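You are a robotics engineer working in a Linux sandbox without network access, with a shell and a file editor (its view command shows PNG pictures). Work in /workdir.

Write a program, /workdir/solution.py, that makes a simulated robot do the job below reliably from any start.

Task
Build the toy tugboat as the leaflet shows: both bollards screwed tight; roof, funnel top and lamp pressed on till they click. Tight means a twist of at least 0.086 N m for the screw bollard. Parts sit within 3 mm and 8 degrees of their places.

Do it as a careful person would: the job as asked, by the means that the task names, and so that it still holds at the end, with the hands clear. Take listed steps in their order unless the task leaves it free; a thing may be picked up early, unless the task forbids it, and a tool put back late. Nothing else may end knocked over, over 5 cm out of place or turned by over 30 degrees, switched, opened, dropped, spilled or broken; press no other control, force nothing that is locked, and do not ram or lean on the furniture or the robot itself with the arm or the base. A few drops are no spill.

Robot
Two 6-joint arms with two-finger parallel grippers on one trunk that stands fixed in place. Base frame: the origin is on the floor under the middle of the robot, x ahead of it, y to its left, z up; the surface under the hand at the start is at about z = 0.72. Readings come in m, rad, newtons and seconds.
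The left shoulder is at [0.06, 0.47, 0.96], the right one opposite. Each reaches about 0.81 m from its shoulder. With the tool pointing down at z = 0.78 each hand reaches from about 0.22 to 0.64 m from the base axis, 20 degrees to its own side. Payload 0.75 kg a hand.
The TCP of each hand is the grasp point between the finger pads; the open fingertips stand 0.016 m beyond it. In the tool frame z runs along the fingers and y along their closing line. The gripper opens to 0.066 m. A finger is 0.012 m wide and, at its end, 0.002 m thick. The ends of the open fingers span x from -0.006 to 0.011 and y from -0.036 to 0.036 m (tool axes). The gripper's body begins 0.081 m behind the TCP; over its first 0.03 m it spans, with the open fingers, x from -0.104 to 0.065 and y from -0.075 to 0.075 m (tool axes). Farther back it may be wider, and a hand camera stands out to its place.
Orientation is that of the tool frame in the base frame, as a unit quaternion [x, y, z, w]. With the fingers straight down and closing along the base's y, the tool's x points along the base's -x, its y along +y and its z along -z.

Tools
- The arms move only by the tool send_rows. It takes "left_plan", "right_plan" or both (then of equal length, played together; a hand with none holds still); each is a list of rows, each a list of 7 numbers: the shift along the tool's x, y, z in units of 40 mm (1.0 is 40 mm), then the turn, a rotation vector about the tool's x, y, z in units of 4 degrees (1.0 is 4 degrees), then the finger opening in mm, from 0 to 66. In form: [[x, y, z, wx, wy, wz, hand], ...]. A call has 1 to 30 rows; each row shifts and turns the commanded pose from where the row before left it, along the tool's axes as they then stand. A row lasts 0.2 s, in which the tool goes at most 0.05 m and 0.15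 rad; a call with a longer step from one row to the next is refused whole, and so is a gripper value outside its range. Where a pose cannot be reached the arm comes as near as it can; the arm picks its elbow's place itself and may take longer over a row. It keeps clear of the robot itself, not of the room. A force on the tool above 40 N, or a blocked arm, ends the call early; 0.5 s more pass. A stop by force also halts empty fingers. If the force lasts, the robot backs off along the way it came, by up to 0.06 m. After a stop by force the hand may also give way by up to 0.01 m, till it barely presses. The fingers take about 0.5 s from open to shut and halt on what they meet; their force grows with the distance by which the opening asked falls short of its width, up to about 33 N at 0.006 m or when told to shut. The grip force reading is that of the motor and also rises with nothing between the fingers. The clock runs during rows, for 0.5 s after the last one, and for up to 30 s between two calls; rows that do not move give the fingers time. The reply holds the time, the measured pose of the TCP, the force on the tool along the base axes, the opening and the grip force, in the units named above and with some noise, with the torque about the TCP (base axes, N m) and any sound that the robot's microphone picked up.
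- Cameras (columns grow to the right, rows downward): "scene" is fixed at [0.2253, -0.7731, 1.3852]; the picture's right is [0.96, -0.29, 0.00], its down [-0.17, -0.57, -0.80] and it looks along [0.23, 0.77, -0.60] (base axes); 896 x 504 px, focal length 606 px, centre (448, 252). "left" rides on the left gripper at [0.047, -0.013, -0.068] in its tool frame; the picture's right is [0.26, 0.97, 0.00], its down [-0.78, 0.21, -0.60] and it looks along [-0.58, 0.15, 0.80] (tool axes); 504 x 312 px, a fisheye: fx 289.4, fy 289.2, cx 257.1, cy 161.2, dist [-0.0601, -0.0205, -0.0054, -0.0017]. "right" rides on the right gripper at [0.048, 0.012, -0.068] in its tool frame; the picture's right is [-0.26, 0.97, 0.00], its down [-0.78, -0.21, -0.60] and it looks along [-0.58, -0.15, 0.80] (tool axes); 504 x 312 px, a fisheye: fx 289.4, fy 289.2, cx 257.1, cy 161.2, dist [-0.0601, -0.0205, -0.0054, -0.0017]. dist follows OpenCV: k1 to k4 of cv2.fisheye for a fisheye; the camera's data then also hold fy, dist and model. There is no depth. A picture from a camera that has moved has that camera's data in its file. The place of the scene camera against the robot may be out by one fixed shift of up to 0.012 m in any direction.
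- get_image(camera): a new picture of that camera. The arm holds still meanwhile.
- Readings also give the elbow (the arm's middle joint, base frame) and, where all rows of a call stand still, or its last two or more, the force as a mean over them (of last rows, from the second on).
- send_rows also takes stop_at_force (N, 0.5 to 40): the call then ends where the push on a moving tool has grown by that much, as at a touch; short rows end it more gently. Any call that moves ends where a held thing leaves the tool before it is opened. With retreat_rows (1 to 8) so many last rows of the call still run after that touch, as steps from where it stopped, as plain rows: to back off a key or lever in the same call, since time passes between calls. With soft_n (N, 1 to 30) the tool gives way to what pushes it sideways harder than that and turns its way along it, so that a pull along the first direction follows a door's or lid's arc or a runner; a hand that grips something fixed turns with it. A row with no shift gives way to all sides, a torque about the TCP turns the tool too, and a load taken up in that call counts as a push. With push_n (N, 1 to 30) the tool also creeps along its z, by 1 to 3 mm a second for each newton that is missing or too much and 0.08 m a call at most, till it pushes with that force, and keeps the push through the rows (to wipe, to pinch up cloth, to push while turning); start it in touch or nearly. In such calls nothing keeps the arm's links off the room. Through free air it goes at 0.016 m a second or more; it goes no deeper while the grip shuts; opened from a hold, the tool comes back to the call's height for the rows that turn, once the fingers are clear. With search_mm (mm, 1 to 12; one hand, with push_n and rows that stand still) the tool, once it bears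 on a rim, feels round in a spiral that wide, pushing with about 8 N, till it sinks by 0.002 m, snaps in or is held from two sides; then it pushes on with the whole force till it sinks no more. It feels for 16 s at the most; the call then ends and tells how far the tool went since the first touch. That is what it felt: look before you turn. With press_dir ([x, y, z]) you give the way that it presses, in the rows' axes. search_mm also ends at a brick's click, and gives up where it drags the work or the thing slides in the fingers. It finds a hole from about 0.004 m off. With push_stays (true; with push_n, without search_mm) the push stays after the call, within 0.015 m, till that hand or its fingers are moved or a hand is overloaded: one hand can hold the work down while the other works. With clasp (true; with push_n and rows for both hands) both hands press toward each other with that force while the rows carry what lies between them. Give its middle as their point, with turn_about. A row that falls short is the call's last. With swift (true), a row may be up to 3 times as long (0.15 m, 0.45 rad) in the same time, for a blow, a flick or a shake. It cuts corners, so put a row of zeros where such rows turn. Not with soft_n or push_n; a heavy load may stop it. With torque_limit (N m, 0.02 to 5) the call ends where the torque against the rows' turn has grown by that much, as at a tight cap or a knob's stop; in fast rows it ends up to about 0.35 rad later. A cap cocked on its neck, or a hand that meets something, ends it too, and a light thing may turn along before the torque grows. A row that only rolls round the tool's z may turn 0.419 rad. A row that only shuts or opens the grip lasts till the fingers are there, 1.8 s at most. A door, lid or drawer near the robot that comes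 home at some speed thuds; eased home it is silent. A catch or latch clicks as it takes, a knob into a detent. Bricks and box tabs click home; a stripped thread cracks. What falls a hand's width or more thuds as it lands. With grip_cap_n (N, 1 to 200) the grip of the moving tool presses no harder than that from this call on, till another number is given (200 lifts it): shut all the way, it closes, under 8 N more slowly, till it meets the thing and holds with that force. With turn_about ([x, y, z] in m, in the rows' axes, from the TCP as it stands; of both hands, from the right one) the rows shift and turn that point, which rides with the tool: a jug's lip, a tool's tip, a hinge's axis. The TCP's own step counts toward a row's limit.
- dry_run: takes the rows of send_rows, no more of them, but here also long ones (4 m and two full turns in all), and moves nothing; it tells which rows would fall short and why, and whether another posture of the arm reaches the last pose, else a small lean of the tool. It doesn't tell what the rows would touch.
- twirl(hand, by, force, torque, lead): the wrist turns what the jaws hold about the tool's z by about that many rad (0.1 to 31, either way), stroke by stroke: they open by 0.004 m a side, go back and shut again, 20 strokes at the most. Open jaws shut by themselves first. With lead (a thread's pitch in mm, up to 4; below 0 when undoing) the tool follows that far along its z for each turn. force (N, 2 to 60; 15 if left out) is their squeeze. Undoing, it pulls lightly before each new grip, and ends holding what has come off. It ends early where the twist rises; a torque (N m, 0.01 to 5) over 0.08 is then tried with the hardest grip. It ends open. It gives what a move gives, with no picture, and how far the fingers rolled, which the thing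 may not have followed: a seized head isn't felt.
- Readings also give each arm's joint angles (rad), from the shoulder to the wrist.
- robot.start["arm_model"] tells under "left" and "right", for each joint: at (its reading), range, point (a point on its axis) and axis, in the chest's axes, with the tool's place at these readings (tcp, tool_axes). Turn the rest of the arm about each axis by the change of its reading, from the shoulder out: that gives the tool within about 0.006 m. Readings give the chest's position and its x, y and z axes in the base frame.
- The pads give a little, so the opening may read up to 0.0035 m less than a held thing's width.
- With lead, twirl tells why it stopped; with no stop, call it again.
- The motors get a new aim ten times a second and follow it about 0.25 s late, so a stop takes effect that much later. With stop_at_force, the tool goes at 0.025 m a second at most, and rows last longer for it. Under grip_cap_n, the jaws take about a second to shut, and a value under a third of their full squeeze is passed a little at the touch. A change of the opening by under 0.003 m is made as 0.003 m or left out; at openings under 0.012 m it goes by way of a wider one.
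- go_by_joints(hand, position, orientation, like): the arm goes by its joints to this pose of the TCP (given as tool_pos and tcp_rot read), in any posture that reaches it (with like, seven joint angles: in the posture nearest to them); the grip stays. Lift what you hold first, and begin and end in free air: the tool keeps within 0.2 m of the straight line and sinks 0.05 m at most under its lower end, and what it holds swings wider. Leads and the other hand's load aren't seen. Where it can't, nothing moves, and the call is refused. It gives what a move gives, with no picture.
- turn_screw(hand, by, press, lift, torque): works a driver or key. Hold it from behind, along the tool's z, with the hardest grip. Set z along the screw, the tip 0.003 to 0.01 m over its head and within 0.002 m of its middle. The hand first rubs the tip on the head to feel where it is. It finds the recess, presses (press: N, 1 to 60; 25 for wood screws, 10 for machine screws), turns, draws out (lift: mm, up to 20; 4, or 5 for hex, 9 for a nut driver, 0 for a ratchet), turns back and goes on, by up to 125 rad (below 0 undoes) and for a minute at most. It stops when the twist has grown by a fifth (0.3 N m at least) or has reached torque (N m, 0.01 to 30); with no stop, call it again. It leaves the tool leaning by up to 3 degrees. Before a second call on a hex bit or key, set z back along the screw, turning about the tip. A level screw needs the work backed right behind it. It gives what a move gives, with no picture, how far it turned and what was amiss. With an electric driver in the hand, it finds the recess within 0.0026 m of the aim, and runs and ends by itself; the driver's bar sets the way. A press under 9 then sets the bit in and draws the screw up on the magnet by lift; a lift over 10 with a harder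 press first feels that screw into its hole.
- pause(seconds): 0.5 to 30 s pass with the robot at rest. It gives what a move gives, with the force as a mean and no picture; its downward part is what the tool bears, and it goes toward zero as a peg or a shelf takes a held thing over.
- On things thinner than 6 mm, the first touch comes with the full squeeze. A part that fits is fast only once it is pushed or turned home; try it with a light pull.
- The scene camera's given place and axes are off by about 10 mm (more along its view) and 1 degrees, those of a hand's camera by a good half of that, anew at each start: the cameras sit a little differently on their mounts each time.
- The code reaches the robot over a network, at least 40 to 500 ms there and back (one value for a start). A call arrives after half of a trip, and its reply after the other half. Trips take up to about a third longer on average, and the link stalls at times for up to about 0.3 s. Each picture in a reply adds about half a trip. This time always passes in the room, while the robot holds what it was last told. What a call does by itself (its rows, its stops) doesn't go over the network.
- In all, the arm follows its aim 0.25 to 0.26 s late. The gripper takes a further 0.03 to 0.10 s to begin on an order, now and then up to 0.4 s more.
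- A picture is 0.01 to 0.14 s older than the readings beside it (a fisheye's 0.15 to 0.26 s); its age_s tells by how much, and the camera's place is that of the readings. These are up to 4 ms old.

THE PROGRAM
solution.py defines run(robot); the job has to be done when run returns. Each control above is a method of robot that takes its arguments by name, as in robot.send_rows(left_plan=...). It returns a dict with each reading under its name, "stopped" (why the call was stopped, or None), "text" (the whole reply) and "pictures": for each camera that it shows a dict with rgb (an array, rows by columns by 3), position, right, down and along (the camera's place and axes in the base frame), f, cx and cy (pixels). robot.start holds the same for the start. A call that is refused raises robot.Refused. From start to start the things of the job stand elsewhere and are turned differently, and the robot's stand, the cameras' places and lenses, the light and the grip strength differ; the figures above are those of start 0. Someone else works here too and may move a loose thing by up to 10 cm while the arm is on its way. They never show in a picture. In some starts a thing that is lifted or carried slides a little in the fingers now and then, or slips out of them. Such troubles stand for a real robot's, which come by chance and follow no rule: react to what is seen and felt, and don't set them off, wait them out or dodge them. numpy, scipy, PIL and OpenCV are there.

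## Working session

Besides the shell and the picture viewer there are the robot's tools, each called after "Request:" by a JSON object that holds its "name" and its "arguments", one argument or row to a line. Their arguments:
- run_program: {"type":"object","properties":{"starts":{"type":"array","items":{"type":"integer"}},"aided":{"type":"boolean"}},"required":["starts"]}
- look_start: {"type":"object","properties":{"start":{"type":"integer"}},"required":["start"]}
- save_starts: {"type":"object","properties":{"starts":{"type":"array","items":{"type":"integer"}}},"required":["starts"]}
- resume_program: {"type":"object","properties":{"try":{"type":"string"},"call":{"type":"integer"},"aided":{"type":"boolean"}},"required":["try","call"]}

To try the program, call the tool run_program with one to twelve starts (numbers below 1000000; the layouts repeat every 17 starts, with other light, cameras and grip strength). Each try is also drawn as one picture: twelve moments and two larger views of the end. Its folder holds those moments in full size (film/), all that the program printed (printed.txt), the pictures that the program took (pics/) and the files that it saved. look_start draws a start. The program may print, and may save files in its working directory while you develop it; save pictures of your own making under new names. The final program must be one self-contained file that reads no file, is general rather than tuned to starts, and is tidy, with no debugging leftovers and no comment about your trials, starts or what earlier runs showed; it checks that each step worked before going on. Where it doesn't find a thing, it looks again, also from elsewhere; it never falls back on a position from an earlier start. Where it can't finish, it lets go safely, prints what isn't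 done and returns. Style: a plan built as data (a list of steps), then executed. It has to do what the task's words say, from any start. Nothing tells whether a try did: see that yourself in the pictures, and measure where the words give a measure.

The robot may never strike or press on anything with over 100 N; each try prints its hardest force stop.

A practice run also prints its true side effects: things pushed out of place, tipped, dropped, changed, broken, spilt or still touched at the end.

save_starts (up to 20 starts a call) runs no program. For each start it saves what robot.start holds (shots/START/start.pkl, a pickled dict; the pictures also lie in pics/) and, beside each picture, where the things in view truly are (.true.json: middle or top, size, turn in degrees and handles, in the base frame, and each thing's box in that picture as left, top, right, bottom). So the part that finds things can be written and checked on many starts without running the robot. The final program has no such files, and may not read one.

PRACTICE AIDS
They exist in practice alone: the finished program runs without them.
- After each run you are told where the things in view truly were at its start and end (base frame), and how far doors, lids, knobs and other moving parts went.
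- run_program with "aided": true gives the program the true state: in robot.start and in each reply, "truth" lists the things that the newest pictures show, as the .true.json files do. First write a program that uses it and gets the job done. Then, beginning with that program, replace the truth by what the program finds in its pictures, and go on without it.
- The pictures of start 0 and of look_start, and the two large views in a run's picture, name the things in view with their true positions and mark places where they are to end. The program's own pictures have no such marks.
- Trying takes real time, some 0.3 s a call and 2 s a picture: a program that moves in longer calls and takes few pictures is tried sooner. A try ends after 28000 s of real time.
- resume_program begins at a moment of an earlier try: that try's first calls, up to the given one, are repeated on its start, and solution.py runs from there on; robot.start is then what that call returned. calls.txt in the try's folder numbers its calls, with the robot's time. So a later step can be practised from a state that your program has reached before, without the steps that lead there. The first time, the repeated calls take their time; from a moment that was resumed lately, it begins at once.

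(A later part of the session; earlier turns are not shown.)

View /workdir/v/a.png

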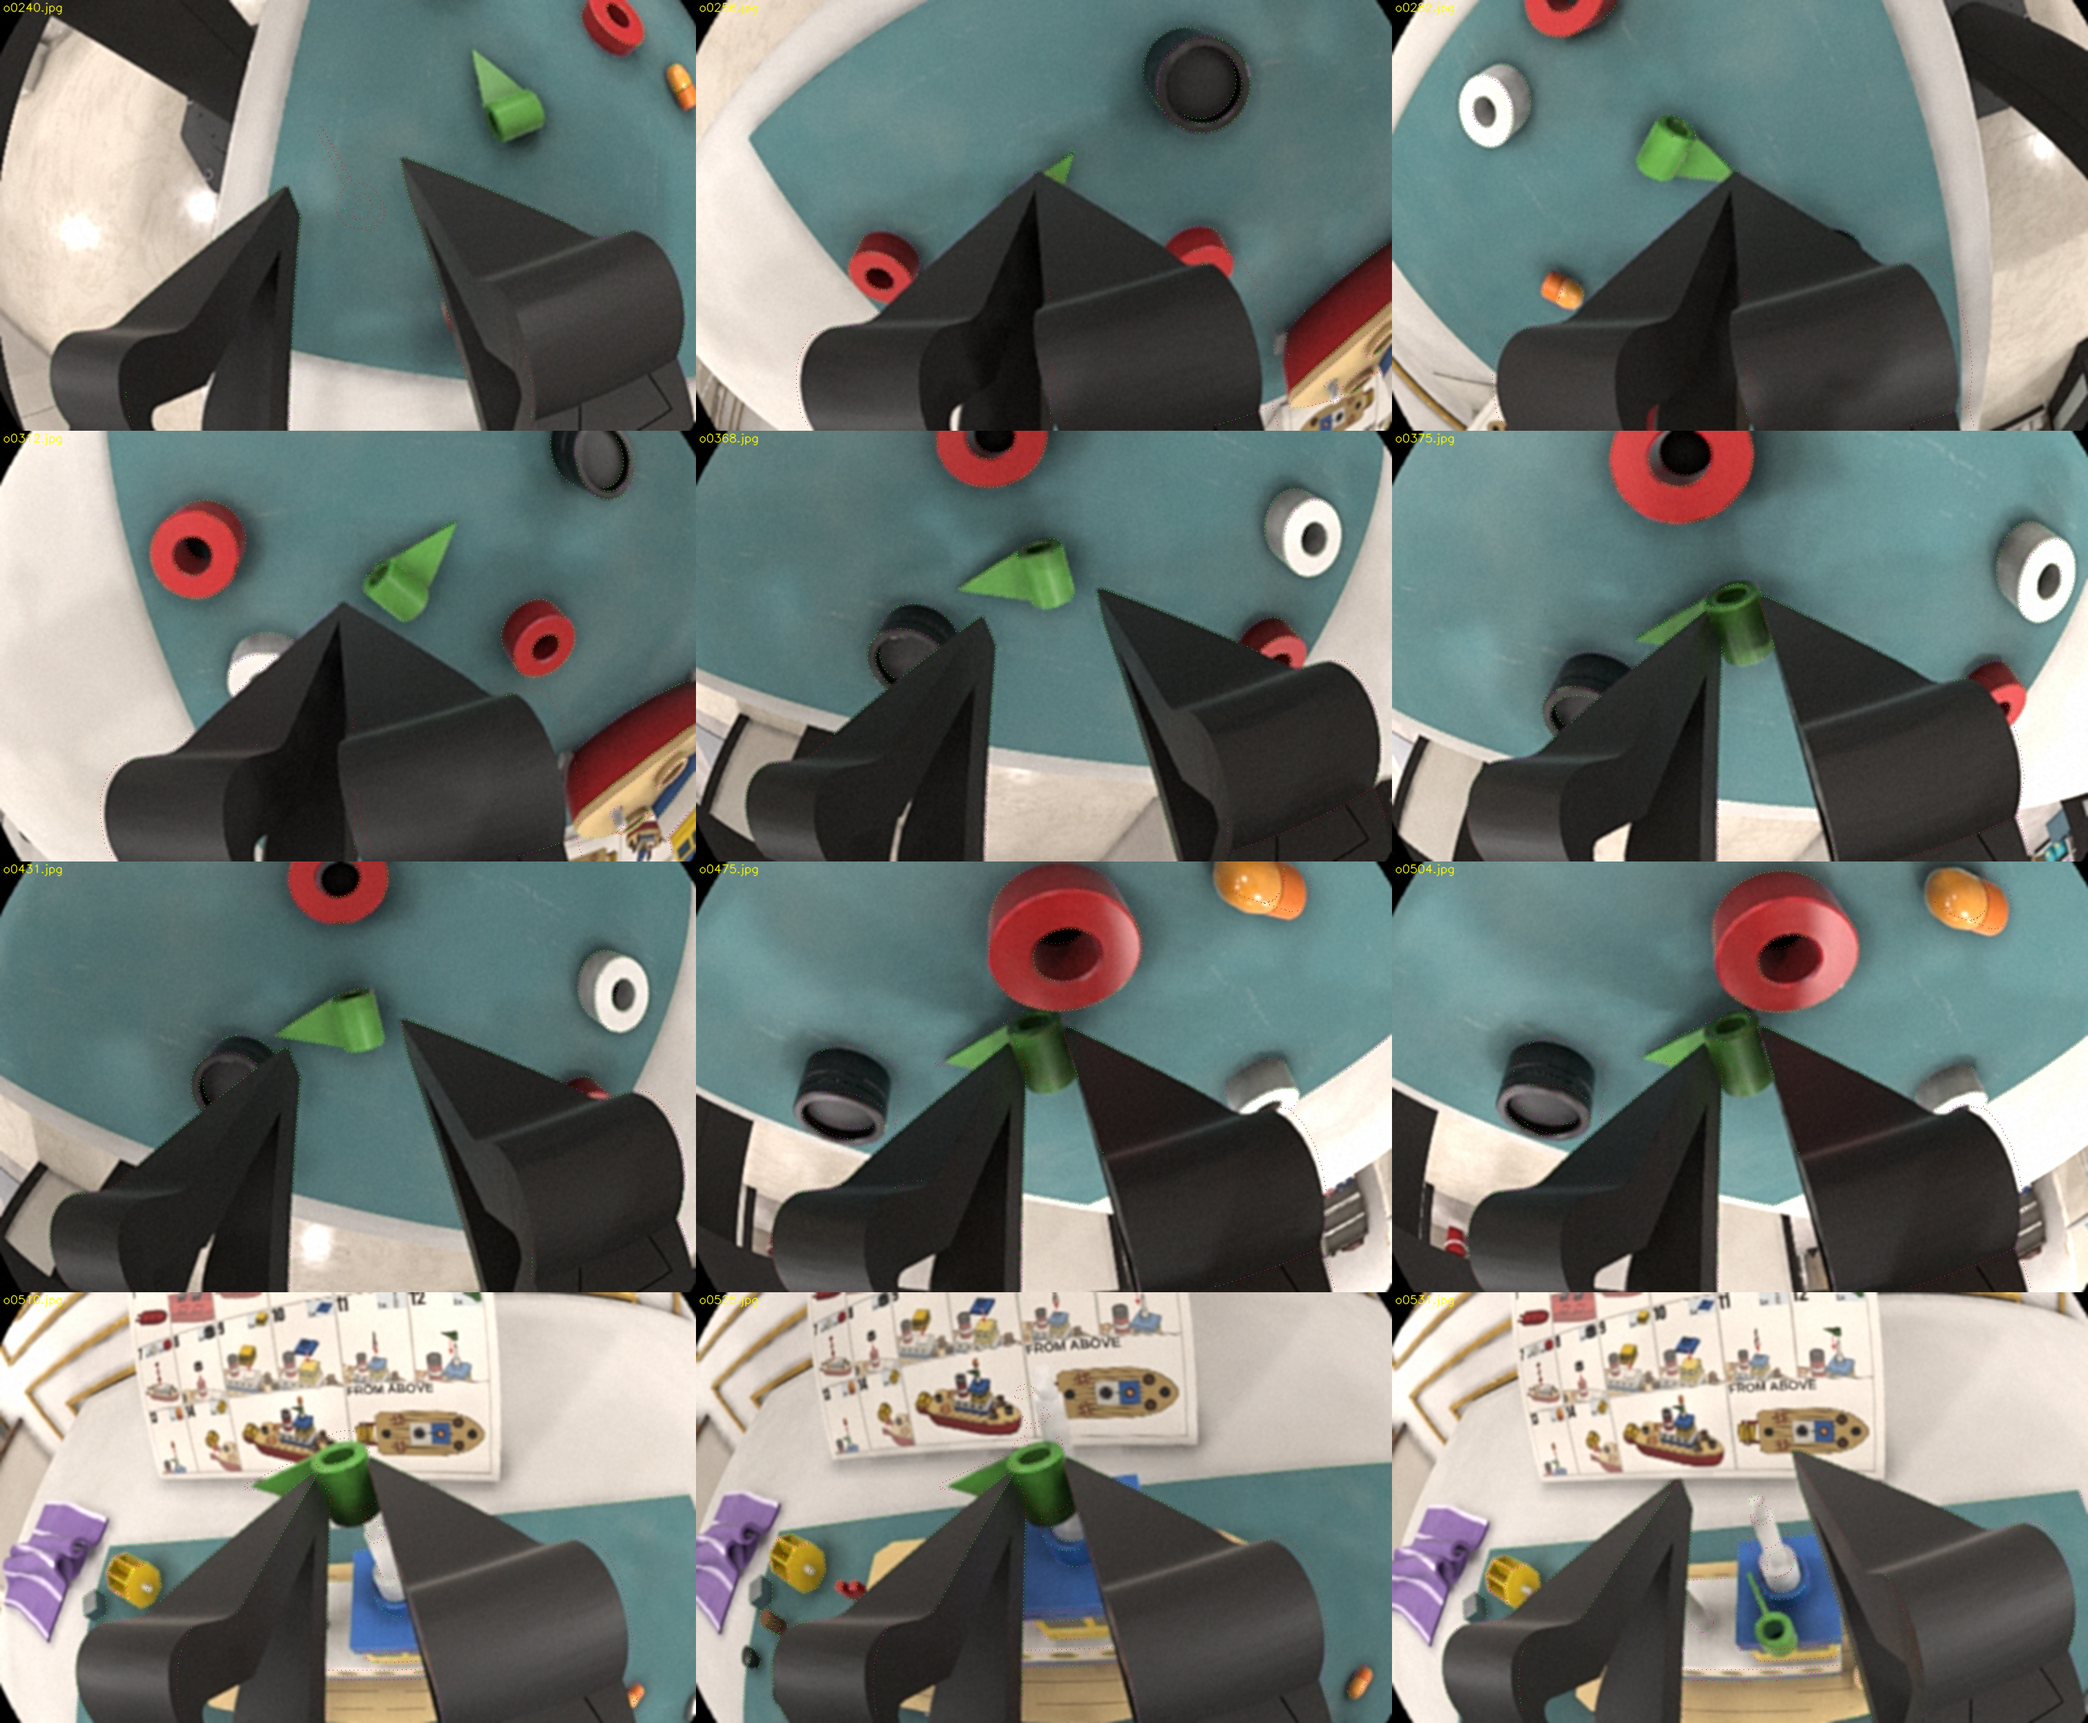

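```bash
cd /workdir; cat src/bench.py src/parts.py
```

```text
from scene import *
# ---------------------------------------------------------------- what stands on the table

ROUGH = np.array([30 * MM, 30 * MM, 10 * MM, 0.04, 0.04, 0.3])
NEARBY = FLAT * (0.2, 0.2, 1, 1, 1, 0.3)
DRIFT = np.array([1.2 * MM] * 3 + [0.006] * 3)
OVERVIEWS = ((0.29, -5, 66), (0.33, 5, 30), (0.33, 5, 10), (0.38, 14, 66))
SURVEY = ((-0.1, 0.05), (0.07, 0.07), (0.04, 0.25), (-0.15, 0.25))
BOARD_IN_HULL = frame((-0.018, -0.06, 0))
UNKNOWN = Part(Kind("unknown", Shape().box((0, 800), (-600, 600), (0, 90), "table")), frame((0.1, 0, BOARD_TOP)))
PLAIN, SURE, FAIR, LIKELY = 1.0, 0.9, 0.78, 0.68
NOTHING, END_FOR_END, OBLONG = np.zeros((0, 3)), frame(rot=rot_z(np.pi)), (DECK_PLATE, CABIN_BOX)


def overlap(one, other):
    """Whether the middle of either part lies within the other."""
    inside = [carry(inverse(a.pose), b.middle) for a, b in ((one, other), (other, one))]
    return any(((point > part.shape.low - 2 * MM) & (point < part.shape.high + 2 * MM)).all()
               for point, part in zip(inside, (one, other)) if part.shape.radius < 0.1)


def play(part):
    """How far a part may stand from where it is thought to be."""
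    turn = 0.35 * MM / part.shape.radius
    if part.kind in (HULL, BOARD):
        return np.array([0.15 * MM] * 3 + [turn / 2] * 3)
    return np.array([0.5 * MM, 0.5 * MM, 0.3 * MM, turn, turn, turn]) * (1 if part.fitted else (1, 1, 0.7, 0.3, 0.3, 1))


def turn_about(shots, parts, part):
    """Take a part to lie end for end if it then suits the pictures plainly better; tells whether it does."""
    others = [other for other in parts if other is not part]
    kept, turned = (Part(part.kind, pose) for pose in (part.pose, part.pose @ END_FOR_END))
    worths = [merit(shots, others, trial, NEARBY, (14, 8, 5, 3, 2))[0] for trial in (kept, turned)]
    note('  about?', part.kind.name, worths)  #DEV
    if worths[1] > worths[0] + 0.1:
        part.pose = turned.pose
    return part.pose is turned.pose


def suspects(layers, shots, known, kind, rest, count, usual):
    """Places where parts of this kind may lie in this way, flat as usual or leaning on something, each with its merit."""
    on_end, found = abs(kind.rests[rest][2, 2]) > 0.9, []
    turns = (0, np.pi) if kind.repeats == 1 or not on_end else (0, QUARTER) if kind.repeats == 2 else (0,)
    for score, pose in layers.guesses(kind, rest, count + 6):
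        if score < 0.1 or len(found) > count and sum(worth > SURE for worth, _ in found) >= count:
            break
        parts = [Part(kind, spun(pose, turn, carry(pose, kind.shape.middle))) for turn in turns]
        trials = [(merit(nearest(shots, part.middle, 5), known, part, NEARBY)[0], part) for part in parts]
        worth, part = max(trials, key=lambda trial: trial[0])
        if 0.3 < worth < 1.05 and not usual:
            leaning = Part(kind, part.pose)
            better = merit(nearest(shots, part.middle, 5), known, leaning, LEANING, (12, 8, 6, 5, 3, 2))[0] - 0.15
            worth, part = (better, leaning) if better > worth else (worth, part)
        found.append((worth, part))
    return found


def leaners(layers, shots, known, kind):
    """Places where a part of this kind may lie propped on something, each with its merit."""
    found, big = [], kind is DECK_PLATE
    for score, pose in sorted(propped(shots, known, layers, kind), key=lambda flock: -flock[0])[:4]:
        for way in (pose, pose @ END_FOR_END)[:(score > 10) * (2 if kind in OBLONG else 1)]:
            part = Part(kind, way)
            worth, count = merit(shots, known, part, LEANING * np.repeat([1 + 2 * big, 1], 3), (26, 20) * big + (14, 10, 6, 3, 2))
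            found.append((worth - 0.15 - 0.2 * (count < 70), part))
    return found


class Bench:
    """All that is known of the things on the table, and the moves that serve to look at them."""

    def __init__(self, link):
        self.arms, self.parts, self.missing = link.arms, [], list(KIT)
        self.hull, self.board, self.leads, self.ghosts, self.blocked = None, None, [], [], []

    def loose(self, kind):
        return [part for part in self.parts if part.kind is kind and not part.fitted]

    def leaflet_foot(self, along):
        """How far ahead the leaflet may begin at some places along the table: behind the hull, and behind any part that lies there."""
        x, y = self.hull.pose[:2, 3] + (0.14, 0.05) if self.hull else (0.6, 0)
        foot = np.where(np.abs(along - y) < 0.3, x, 1.0)
        for part in self.parts:
            if not part.fitted and part.middle[0] > x - 0.025:
                foot = np.maximum(foot, (part.middle[0] + part.shape.radius + 0.015) * (np.abs(along - part.middle[1]) < 0.08))
        return foot

    def ground(self, *without, wary=False, coming=()):
        """The free space; a wary one also keeps above anything that has not been found."""
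        return Ground([part for part in self.parts if part not in without] + [UNKNOWN] * wary + list(coming), self.leaflet_foot)

    def travel(self, arm, joints, ground, load=NOTHING):
        """Take an arm, with the points of its load, to some joint angles; the other one makes way first."""
        other = self.arms[arm is self.arms[0]]
        if np.abs(other.joints - other.rest).max() > 0.1:
            self.park(other)
        self.go(arm, joints, ground, load)

    def climb(self, arm):
        """Raise an empty hand over all that may stand on the table unseen."""
        short = BOARD_TOP + UNKNOWN.shape.high[2] + 0.015 - carry(arm.pose, hand_points(arm, arm.opening))[:, 2].min()
        if short > 0.01:
            self.go(arm, raised(arm, arm.joints, arm.pose[2, 3] + short), self.ground())

    def park(self, arm):
        if self.missing:
            self.climb(arm)
        self.go(arm, arm.rest, self.ground(wary=bool(self.missing)))

    def go(self, arm, joints, ground, load=NOTHING):
        """Take an arm to some joint angles; fingers that are to open wider do so only at the end."""
        arm.trim, grip = np.eye(4), arm.grip
        points = np.concatenate([hand_points(arm, arm.opening if len(load) else min(grip, arm.opening)), load])
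        if np.abs(joints - arm.joints).max() > 2e-3:
            path = low_route(arm, ground, joints, points) if len(load) else None
            if path is None:
                stops = route(arm, ground, joints, points)
                path = np.concatenate([arm.path_to(a, b) for a, b in zip(stops, stops[1:])])
            else: note('  low route', len(path), np.array([arm.pose_at(q)[2, 3] - BOARD_TOP for q in path[::2]]) / MM)  #DEV
            arm.get_in_step()
            arm.grip = grip if grip < arm.opening + 3 * MM else arm.opening
            arm.follow(path, settle=2)
        arm.set_grip(grip)

    def look(self, arm, *doubtful, spread=DRIFT, host=None):
        """Take a picture, and correct the arm's reading by the parts in it that are not in doubt.

        The places of the boat and of the `host` are corrected too, and a loose part that is plainly not there counts as lost."""
        shot, poses = Shot(arm, arm.photograph()), {part: part.pose for part in self.parts}
        boat = [part for part in self.parts if part.fitted and part is not self.board]
        plays = {part: play(part) for part in self.parts if part not in doubtful}
        shares, motion = register(shot, self.parts, plays, boat, spread, (8, 4, 2))
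        shot.shares = {part: share for part, (share, count) in shares.items() if count >= 40}
        shot.moved = step_of(inverse(motion @ poses[host]) @ host.pose) if host else None  #DEV
        for part, pose in poses.items():
            part.pose = part.pose if part is host else motion @ pose if part in boat else pose
        shot.moved = shot.moved, 'boat', step_of(inverse(self.board.pose @ inverse(BOARD_IN_HULL)) @ self.hull.pose)[[0, 1, 5]] / (MM, MM, np.pi / 180)  #DEV
        arm.trim = shot.camera @ inverse(arm.mount) @ inverse(arm.pose) @ arm.trim
        shot.quality = np.median(list(shot.shares.values()) or [0])  #DEV
        if np.median(list(shot.shares.values()) or [0]) > 0.45:
            for part, share in shot.shares.items():
                if share < 0.2 and not part.fitted and agreement([shot], around(self.parts, part), part) < 0.12:
                    note('  audit', part.kind.name, share, shot)  #DEV
                    self.lose(part)
        return shot

    def visit(self, arm, target, distances):
        """Bring the camera before a spot from several sides in turn."""
        ground, eyes = self.ground(wary=True), []
        self.climb(arm)
        for distance in distances:
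            for further in (0.0, 0.04, 0.08, 0.13):
                joints = viewpoint(arm, ground, target, distance + further, eyes)
                if joints is not None:
                    arm.grip = WIDE_OPEN
                    self.travel(arm, joints, ground)
                    eyes.append((arm.pose @ arm.mount)[:3, 3])
                    yield
                    break

    def overview(self, arm, aside=0.0):
        shots = []
        for x, tilt, opening in OVERVIEWS:
            pose = frame((x, (aside - 0.03) * arm.mirror, 1.04), tool_turn(0, np.radians(tilt)))
            if not shots or np.abs(arm.joints_at(pose) - arm.joints).max() > 0.05:
                self.travel(arm, arm.joints_at(pose), self.ground(wary=True))
            arm.set_grip(opening * MM)
            shots.append(Shot(arm, arm.photograph()))
        return shots

    def find_big(self, kind, shots, layers):
        """Find the hull or the deck in pictures that do not yet agree with each other."""
        pose, trials = layers.guesses(kind, 0, 1)[0][1], []
        for turn in (0, np.pi):
            parts = [Part(kind, spun(pose, turn, pose[:3, 3])) for _ in shots]
            scores = [np.prod(fit([shot], [part], [part], ROUGH, (20, 14, 10, 6, 3, 2))) for shot, part in zip(shots, parts)]
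            trials.append((sum(scores), parts[np.argmax(scores)].pose))
        pose = max(trials, key=lambda trial: trial[0])[1]
        return Part(kind, frame((*pose[:2, 3], BOARD_TOP), rot_z(heading(pose))))

    def get_bearings(self, arm):
        """Calibrate an arm on the hull and the deck, from another place if they do not show well."""
        for aside in (0.0, -0.08, 0.06):
            arm.base, arm.zero = arm.shoulder.copy(), np.zeros(6)
            shots, parts = self.overview(arm, aside), self.parts
            if find_mount(arm, shots) < 0.5:
                continue
            if not parts:
                layers = Layers(shots, [], (0.1, -0.4), (0.75, 0.4), 4 * MM, BOARD_TOP)
                parts = [self.find_big(kind, shots, layers) for kind in (HULL, DECK_PLATE)]
            for shot in shots:
                align(shot, parts)
            if np.median(calibrate(shots, parts, [] if self.parts else parts, (20, 14, 10, 7, 5, 3))) > 0.4:
                self.parts, self.hull, self.hull.fitted = parts, parts[0], True
                return shots
        raise Setback("the hull and the deck do not show")

    def survey(self):
        """Look the whole table over with both hands, calibrating them on the way, and find the parts."""
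        self.parts, self.missing, self.hull, everything = [], list(KIT), None, []
        for arm in self.arms:
            shots = self.get_bearings(arm)
            for count, (ahead, aside) in enumerate(SURVEY):
                for _ in self.visit(arm, self.hull.pose[:3, 3] + (ahead, 0.015 - aside * arm.mirror, 0.01), (0.28, 0.22)):
                    shots.append(Shot(arm, arm.photograph()))
                    if count < 2:
                        align(shots[-1], self.parts)
                        calibrate(shots, self.parts, [], (10, 5))
            everything += shots
            for part in self.parts:
                turn_about(nearest(everything, part.middle, 6), self.parts, part)
        calibrate(everything, self.parts, self.parts, (8, 5, 3))
        self.board = Part(BOARD, self.hull.pose @ BOARD_IN_HULL)
        self.board.fitted = True
        self.parts.append(self.board)
        middle = self.hull.pose[:2, 3]
        for usual in (True, False):
            doubtful = self.search(everything, middle - (0.3, 0.42), middle + (0.2, 0.45), SURE, usual)
        calibrate(everything, self.parts, self.parts, (5, 3, 2))
        self.check(doubtful)
        self.seek(everywhere=True)

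    def search(self, shots, low, high, least, usual=False, fallen=False):
        """Find missing parts in pictures of a patch of the table; gives the doubtful finds.

        They lie as they usually do, or flat in any way; if they have `fallen`, they may also lie propped on something."""
        if not self.missing or not shots:
            return []
        layers, doubtful = Layers(shots, self.parts, low, high, 2 * MM), []
        found = [suspect for kind in dict.fromkeys(self.missing) for rest in range(len(kind.rests))
                 if kind is not DECK_PLATE and (not usual or rest == (kind is LAMP))
                 for suspect in suspects(layers, shots, self.parts, kind, rest, self.missing.count(kind), usual)]
        for kind in dict.fromkeys(self.missing if fallen else ()):
            if all(worth < PLAIN for worth, part in found if part.kind is kind):
                found += leaners(layers, shots, self.parts, kind)
        found = [(worth, part) for worth, part in found if worth > PLAIN or not self.haunts(part)]
        for worth, part in sorted(found, key=lambda suspect: -suspect[0]):
            if worth > LIKELY - 0.15 and part.kind in self.missing and not any(overlap(part, other) for other in self.parts + doubtful):
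                if worth > least:
                    part.merit = worth  #DEV
                    note('  found', part.kind.name, worth, part.middle / MM, np.degrees(lean(part.pose)))  #DEV
                    self.add(part)
                else:
                    note('  doubtful', part.kind.name, worth, part.middle / MM, np.degrees(lean(part.pose)))  #DEV
                    doubtful.append(part)
        return doubtful

    def search_round(self, spot, reach, distances, least):
        arms = self.arms[::1 if spot[1] < 0 else -1]
        for arm in arms:
            shots = [self.look(arm) for _ in self.visit(arm, spot, distances)]
            note('  seek', spot / MM, [kind.name for kind in self.missing], *shots)  #DEV
            if len(shots) > 1:
                return self.search(shots, spot[:2] - reach, spot[:2] + reach, least, fallen=True)
        return []

    def check(self, doubtful):
        """Take a close look at the likeliest of some doubtful finds."""
        for part in doubtful[:3]:
            if part.kind in self.missing:
                self.search_round(part.middle, part.shape.radius + 0.04, (0.2, 0.18, 0.18), FAIR)

    def seek(self, everywhere=False):
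        """Look for the missing parts where they were last seen, and then, if asked, all over the table."""
        spots = [self.hull.pose[:3, 3] + (x, y, 0.01) for y in (0.1, -0.08, 0.29, -0.27) for x in (-0.13, 0.07)] * everywhere
        while self.missing and (self.leads or spots):
            self.check(self.search_round((self.leads or spots).pop(0), 0.15, (0.28, 0.24, 0.22), SURE))
        self.leads = []
        for ghost in self.ghosts[::-1] * everywhere:
            if ghost.kind in self.missing:
                self.add(ghost)

    def haunts(self, part):
        """Whether a part lies where an earlier find could not be gripped, which may have been a picture on the leaflet."""
        return any(ghost.kind is part.kind and overlap(part, ghost) for ghost in self.ghosts)

    def add(self, part):
        self.missing.remove(part.kind)
        self.parts.append(part)

    def lose(self, part, spot=None):
        """Forget where a part is, and note where to look for it first."""
        if part in self.parts:
            self.parts.remove(part)
            self.missing.append(part.kind)
            self.leads.append(np.append((part.middle if spot is None else spot)[:2], BOARD_TOP + 0.015))
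from arm import *
# ---------------------------------------------------------------- the kit (millimetres; x points to the bow)

BOARD_TOP, TABLE_TOP = 0.728, 0.7205
QUARTER = np.pi / 2
ROUND = 24
PAD = np.array([3.6, 0.0, 12.9]) * MM
TILTS = np.radians([*range(-130, -60, 10), *range(-60, 61, 5), *range(70, 131, 10)])


def spot(x=0.0, y=0.0, z=0.0, rot=None):
    return frame((x, y, z), rot)


def mirrored(half):
    return np.array([(x, -y) for x, y in half] + list(half[::-1]))


def oblong(length, width):
    return mirrored([(-length, width), (length, width)])


def polygon(radius, sides=20):
    angles = (np.arange(sides) + 0.5) * 2 * np.pi / sides
    return radius * np.column_stack([np.cos(angles), np.sin(angles)])


def level(outline, z):
    return np.column_stack([outline, np.full(len(outline), z)])


def inset(outline, by):
    inward = unit(np.roll(outline, -1, 0) - outline)[:, ::-1] * (-1, 1)
    before = np.roll(inward, 1, 0)
    return outline + by * (inward + before) / (1 + (inward * before).sum(1))[:, None]


def wall(quarter, out, along=0.0, z=0.0):
    """A frame on an upright wall that faces so many quarter turns from the bow."""
    return frame(rot=rot_z(quarter * QUARTER)) @ spot(out, along, z, np.array([[0, 0, 1.0], [1, 0, 0], [0, 1, 0]]))


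STUDS, HOLES, POCKETS = (-109.5, 104.0), (-109.0, 105.0), (-45.6, 19.3)
RIM, FLOOR, DECK, CABIN, HOUSE, ROOF, RING = 43.4, 18.2, 5.9, 35.3, 30.9, 10.6, 13.9
POST, CUP, PEG, FORK = -26.1, (71.1, 29.0), (-75.8, 35.2), (-165.6, 0.0, 35.6)
DECK_RIM = np.array([(-135.1, 48.2), (-119.2, 57.7), (27.9, 57.7), (64.8, 53.1), (95.1, 43.0), (120.0, 26.0), (135.1, 7.0)])


def hull_shape():
    rim = mirrored([(-135.3, 48.1), (-117.0, 57.3), (26.8, 57.3), (63.1, 52.9), (93.2, 43.1), (118.2, 26.5), (133.5, 7.4)])
    shape = Shape().loft([level(rim * (0.894, 0.786), 0), level(rim, RIM), level(inset(rim, 4.2), RIM),
                          level(inset(rim, 7.1), FLOOR)], "red")
    for x in STUDS:
        shape.turned([(6.9, FLOOR), (6.9, 43.8)], "red", spot(x))
        shape.turned([(4.0, 43.8), (4.0, 62.0), (3.0, 63.9)], "white", spot(x))
    for x in POCKETS:
        walls = ((17.7, FLOOR), (17.7, 22.6), (14.8, 22.6), (14.8, FLOOR))
        shape.loft([level(oblong(half, half) + (x, 0), z) for half, z in walls], "red", (False, False))
    for y in ((-31.4, -23.7), (23.7, 31.4)):
        shape.box((-177.4, -130.3), y, (22.0, 32.1), "red")
        shape.box((-177.4, -169.9), y, (32.1, 42.3), "red").box((-161.3, -153.8), y, (32.1, 42.3), "red")
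    return shape


def deck_shape():
    shape = Shape().prism(mirrored(DECK_RIM), 0, DECK, "tan").box((-45.0, 45.3), (-23.1, 23.1), (DECK, 18.5), "tan")
    for x in HOLES:
        shape.patch(polygon(4.56), spot(x, 0, DECK), "hole")
    for side in (-1, 1):
        shape.turned([(6.87, DECK), (6.87, 17.0)], "tan", spot(PEG[0], side * PEG[1]))
        shape.tube(10.46, 13.45, DECK, 12.3, "tan", spot(CUP[0], side * CUP[1]))
    return shape


def cabin_shape():
    shape = Shape().loft([level(oblong(49.85, 27.85), z) for z in (0, 14.4, CABIN)], ["blue", "white"])
    shape.box((10.8, 43.1), (-19.1, 19.1), (CABIN, 42.5), "white")
    shape.turned([(5.75, CABIN), (5.75, 77.6), (4.5, 77.6), (4.5, 85.3), (3.0, 86.8)], "white", spot(POST))
    for quarter in (1, 3):
        for along in (-33.9, -11.3, 11.3, 33.9):
            shape.patch(polygon(5.87), wall(quarter, 27.85, along, 24.85), "glass")
    return shape


def house_shape():
    shape = Shape().box((-21, 21), (-23.9, 23.9), (0, HOUSE), "yellow").box((-18.4, 18.4), (-21.35, 21.35), (HOUSE, 35.4), "yellow")
    for quarter in range(4):
        out, middle, half = (23.9, 9.25, 7.57) if quarter % 2 else (21.0, 10.6, 8.65)
        for along in (-middle, middle):
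            shape.patch(oblong(half, 6.05), wall(quarter, out, along, 21.9), "glass")
    return shape


def life_ring_shape():
    corners = ((12.8, 3.2), (12.8, 8.3), (11.2, 8.3), (11.2, 3.2))
    profile = [(r + 3.2 * np.sin(a), z - 3.2 * np.cos(a))
               for k, (r, z) in enumerate(corners) for a in (k + np.array([0, 0.5, 1])) * QUARTER]
    return Shape().turned(profile + profile[:1], "orange", caps=(False, False), smooth=True)


def lamp_shape():
    dome = [(7.27, 8.7)] + [(7.27 * np.cos(a), 13.1 + 7.3 * np.sin(a)) for a in np.linspace(0, 1.4, 6)]
    return Shape().turned([(7.1, 0), (7.1, 8.7)], "orange").turned(dome, "amber", smooth=True)


def wheel_shape():
    shape, axle = Shape(), spot(rot=rot_x(QUARTER))
    for low in (-22.6, 19.4):
        shape.prism(polygon(25.0, 8), low, low + 3.2, "yellow", axle)
    for low in (-32.8, 22.6):
        shape.turned([(3.5, low), (3.5, low + 10.2)], "white", axle)
    for k in range(4):
        shape.box((-24.5, 24.5), (-19.4, 19.4), (-1, 1), "yellow", spot(rot=rot_y((k + 0.5) * np.pi / 4)))
    return shape


def finger_shape(side):
    """A finger in the tool's frame, with the hand shut."""
    rings = []
    for z, front in ((-81, 19.2), (-59, 19.1), (-57, 23.6), (-54, 25.8), (-51, 27.0), (-48, 27.1), (-45, 26.4),
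                     (-42, 24.2), (-38, 19.3), (15.88, 8.55)):
        back = 15.8 - z
        low, inner, outer = -1.36 - 0.358 * min(back, 68), 0.1 * min(back, 73) - 0.05, 1.81 + 0.442 * back if z > -40 else 27.07
        near, far = sorted((side * inner, side * outer))
        rings.append(np.array([(low, near, z), (front, near, z), (front, far, z), (low, far, z)]))
    return Shape().loft(rings, "finger").done()


FINGERS = {side: finger_shape(side) for side in (-1, 1)}


class Pinch:
    """Where a part may be held: the point between the pads, the width there, and the headings of the closing line.

    Without headings the part is held end to end."""

    def __init__(self, point, width, headings=(0,), toll=0.0):
        self.point, self.width, self.toll = np.array(point) * MM, width * MM, toll
        turns = [tool_turn(yaw, tilt) for yaw in np.radians(headings) for tilt in TILTS] or [rot_x(QUARTER), rot_x(-QUARTER)]
        self.tools = [frame(self.point, turn if len(headings) else turn @ tool_turn(0, 0)) @ frame(-PAD) for turn in turns]


class Kind:
    """A sort of part: its shape, how often it repeats in a turn, its pinches and the ways it can lie."""

    def __init__(self, name, shape, repeats=1, pinches=(), tumbles=(), flips=False, rolls=False, swivels=False, hollow=0.0):
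        self.name, self.shape, self.repeats, self.pinches, self.hollow = name, shape.done(), repeats, pinches, hollow * MM
        self.swivels, self.turns_that_count = swivels, np.array([1, not rolls, repeats != ROUND])
        self.twins = [frame(rot=rot_z(k * 2 * np.pi / repeats)) for k in range(repeats)]
        if flips:
            self.twins += [twin @ frame(UP * self.shape.high[2], rot_x(np.pi)) for twin in self.twins]
        self.rests = [frame(-UP * (self.shape.vertices @ turn[2]).min(), turn) for turn in (np.eye(3), *tumbles)]


class Part:
    def __init__(self, kind, pose):
        self.kind, self.shape, self.pose, self.fitted = kind, kind.shape, pose, False

    @property
    def middle(self):
        return carry(self.pose, self.shape.middle)

    @property
    def top(self):
        return carry(self.pose, self.shape.vertices)[:, 2].max()

    @property
    def upright(self):
        return min(lean(self.pose @ twin) for twin in self.kind.twins) < 0.4

    def misfit(self, seat):
        """How far the part is beside and above a seat, and by what angle it is turned from it."""
        miss = self.middle - carry(seat, self.shape.middle)
        turns = [vector_of((inverse(seat @ twin) @ self.pose)[:3, :3]) for twin in self.kind.twins]
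        return np.hypot(*miss[:2]), miss[2], np.linalg.norm(min(turns, key=np.linalg.norm) * self.kind.turns_that_count)


ON_SIDE, ON_EDGE, OVER = rot_y(QUARTER), rot_x(QUARTER), rot_y(np.pi)
ANY_WAY = range(0, 360, 15)

BOARD = Kind("board", Shape().box((-349.2, 349.2), (-179.1, 179.1), (-7.6, 0), "teal"), 2)
HULL = Kind("hull", hull_shape())
DECK_PLATE = Kind("deck", deck_shape(), 1, [Pinch((x, 0, 13), 46.2, (0, 180), toll) for x, toll in ((-6, 0), (-28, 3), (16, 3), (30, 6))])
WEIGHT = Kind("ballast weight", Shape().box((-13.85, 13.85), (-13.85, 13.85), (0, 19.3), "steel"), 4,
              [Pinch((0, 0, 13.5), 27.7)], [ON_SIDE], True)
BOLLARD = Kind("bollard", Shape().turned([(8.5, 0), (8.5, 7.45), (12.57, 7.45), (12.57, 17.8), (8.6, 19), (2, 20)], "black"),
               ROUND, [Pinch((0, 0, 12.8), 25.1)], [ON_SIDE, OVER, rot_y(1.07)])
BARREL = Kind("barrel", Shape().turned([(9.7, z) for z in (0, 7.3, 9.9, 17.6, 20.2, 27.5)],
                                       ["brown", "hoop", "brown", "hoop", "brown"]),
              ROUND, [Pinch((0, 0, 17), 19.4)], [ON_SIDE], True)
LIFE_RING = Kind("life ring", life_ring_shape(), ROUND, [Pinch((0, 0, 7.5), 32.0)], [ON_SIDE], True, hollow=8.0)
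CABIN_BOX = Kind("cabin", cabin_shape(), 1, [Pinch((0, 0, 24), 55.7, (0, 180)), Pinch((POST, 0, 56), 11.5, ANY_WAY, 3.0)],
                 [ON_EDGE, ON_EDGE.T, ON_SIDE, ON_SIDE.T, rot_x(2.01), rot_x(-2.01), rot_y(2.55), rot_y(-1.94)])
RED_RING, WHITE_RING = (Kind(f"{paint} funnel ring", Shape().tube(6.5, 14.8, 0, RING, paint), ROUND,
                             [Pinch((0, 0, 8.5), 29.6)], [ON_SIDE], True, hollow=6.5) for paint in ("red", "white"))
FUNNEL_TOP = Kind("funnel top", Shape().turned([(15.77, 0), (15.77, 16.6), (12.5, 16.6), (12.5, 12.4)], "black"),
                  ROUND, [Pinch((0, 0, 9), 31.5)], [ON_SIDE, OVER], hollow=12.5)
WHEELHOUSE = Kind("wheelhouse", house_shape(), 2, [Pinch((0, 0, 21), 47.8), Pinch((0, 0, 21), 42.0, (90,))], [ON_SIDE, ON_EDGE, OVER])
ROOF_PLATE = Kind("roof", Shape().box((-22.8, 22.8), (-25.75, 25.75), (0, ROOF), "blue").tube(7.3, 10.6, ROOF, 22.3, "blue"), 2,
                  [Pinch((0, 0, 7.5), 51.5), Pinch((0, 0, 7.5), 45.6, (90,)), Pinch((0, 0, 17.5), 21.2, ANY_WAY[:12], 3.0)],
                  [OVER, ON_SIDE, ON_EDGE, rot_y(2.37), rot_x(2.48)])
MAST = Kind("mast", Shape().turned([(7, 0), (7, 26), (3.64, 26), (3.64, 57.2), (2.24, 57.2), (2.24, 65.2), (1, 66.7)], "white"),
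            ROUND, [Pinch((0, 0, 19.5), 14.0)], [ON_SIDE])
PENNANT = Kind("pennant", Shape().tube(4.15, 7, 0, 17.6, "green").prism([(6.5, 0.3), (31.7, 9), (6.5, 17.5)], -1, 1, "green",
                                                                      spot(rot=ON_EDGE)),
               1, [Pinch((0, 0, 9.5), 14.0, (0, 180)), Pinch((0, 0, 9.5), 14.0, (-30, -15, 15, 30, 150, 165, 195, 210), 1.0),
                   Pinch((0, 0, 13.5), 14.0, (-45, -30, 0, 30, 45, 135, 150, 180, 210, 225), 3.0),
                   *(Pinch((0, side * out, 8.8), 14.0, (80, 90, 100), out) for side in (-1, 1) for out in (3.5, 5, 6.5))],
               [rot_y(0.19) @ ON_EDGE], True, swivels=True)
LAMP = Kind("lamp", lamp_shape(), ROUND, [Pinch((0, 0, 9.5), 14.4), Pinch((0, 0, 10.2), 20.3, (), 4.0)], [ON_SIDE])
WHEEL = Kind("paddle wheel", wheel_shape(), 2, [Pinch((0, 0, 15), 45.2), Pinch((0, 19, 0), 46.2, (90, 270), 8.0)], [rot_x(1.08)], rolls=True)

KIT = [CABIN_BOX, WHEEL, WHEELHOUSE, ROOF_PLATE, WEIGHT, WEIGHT, FUNNEL_TOP, RED_RING, RED_RING, WHITE_RING, LIFE_RING,
       LIFE_RING, BARREL, BARREL, BOLLARD, BOLLARD, MAST, PENNANT, LAMP]
```

```bash
cd /workdir; for r in runs/03[3-9]_* runs/04*; do f=$r/log.txt; [ -f $f ] || continue; a=$(grep -E "^ *[0-9]+ pennant (left|right|push)" $f | awk '{print $3":"$5":"$7$8}' | tr '\n' ' ' | cut -c1-150); b=$(grep "setback pennant" $f | wc -l); echo "$r L$(( ${r##*start} % 17 )) sb=$b $a"; done 2>/dev/null | grep -v "sb=0 $"
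```

```text
runs/033_start35 L1 sb=0 right:15.00:12.01relay right:-35.00:2.22 
runs/033_start36 L2 sb=2 right:-40.00:11.78 right:-40.00:9.67 right:-40.00:9.67 
runs/033_start38 L4 sb=0 right:35.00:4.69 
runs/033_start39 L5 sb=0 right:-10.00:1.24 
runs/033_start40 L6 sb=0 left:25.00:1.85 
runs/033_start43 L9 sb=0 right:25.00:4.16 
runs/033_start49 L15 sb=0 right:15.00:1.52 
runs/033_start50 L16 sb=0 right:-35.00:2.27 
runs/034_start17 L0 sb=0 right:-30.00:2.05 
runs/034_start18 L1 sb=0 right:15.00:12.04relay right:-35.00:2.26 
runs/034_start20 L3 sb=1 right:-0.00:9.86relay right:-30.00:4.92 
runs/034_start24 L7 sb=0 right:-35.00:3.12 
runs/034_start27 L10 sb=0 right:25.00:2.02 
runs/034_start28 L11 sb=0 right:0.00:1.09 
runs/034_start29 L12 sb=0 right:-35.00:4.32 
runs/034_start30 L13 sb=1 right:-30.00:9.76relay left:25.00:1.55 left:38.43:17.39 
runs/034_start31 L14 sb=2 right:-30.00:2.17 push:7.29:4.49.9] right:20.00:15.69 
runs/041_start104 L2 sb=0 right:-40.00:11.61 
runs/041_start107 L5 sb=0 right:-10.00:1.26 
runs/041_start305 L16 sb=0 right:-35.00:2.31 
runs/041_start308 L2 sb=0 right:-40.00:11.68 
runs/041_start309 L3 sb=1 right:-0.00:10.00relay right:-35.00:2.95 right:41.56:2.57 
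runs/041_start319 L13 sb=0 right:-30.00:9.74relay left:25.00:1.52 
runs/041_start322 L16 sb=0 right:-35.00:2.30 
runs/041_start327 L4 sb=0 right:-40.00:4.81 
runs/041_start344 L4 sb=0 right:-40.00:4.87 
runs/041_start359 L2 sb=1 right:-40.00:12.00 right:-40.00:15.99 
runs/043_start104 L2 sb=0 right:-40.00:11.93 
runs/043_start24 L7 sb=0 right:-35.00:3.13 
runs/043_start305 L16 sb=0 right:-35.00:2.45 
runs/043_start308 L2 sb=0 right:-40.00:11.77 
runs/043_start322 L16 sb=0 right:-35.00:2.29 
runs/043_start327 L4 sb=0 right:-40.00:5.11 
runs/043_start344 L4 sb=7 right:-40.00:4.87 push:0.75:-4.79.3] push:3.34:-4.79.3] push:4.86:4.49.9] push:6.94:4.49.9] right:-0.00:31.90relay right:-0.00:32.11relay right:-10.00
runs/043_start35 L1 sb=0 right:15.00:12.05relay right:-35.00:2.24 
runs/043_start36 L2 sb=1 right:-40.00:12.08 right:-30.00:2.20 
runs/043_start50 L16 sb=0 right:-35.00:2.37 
```

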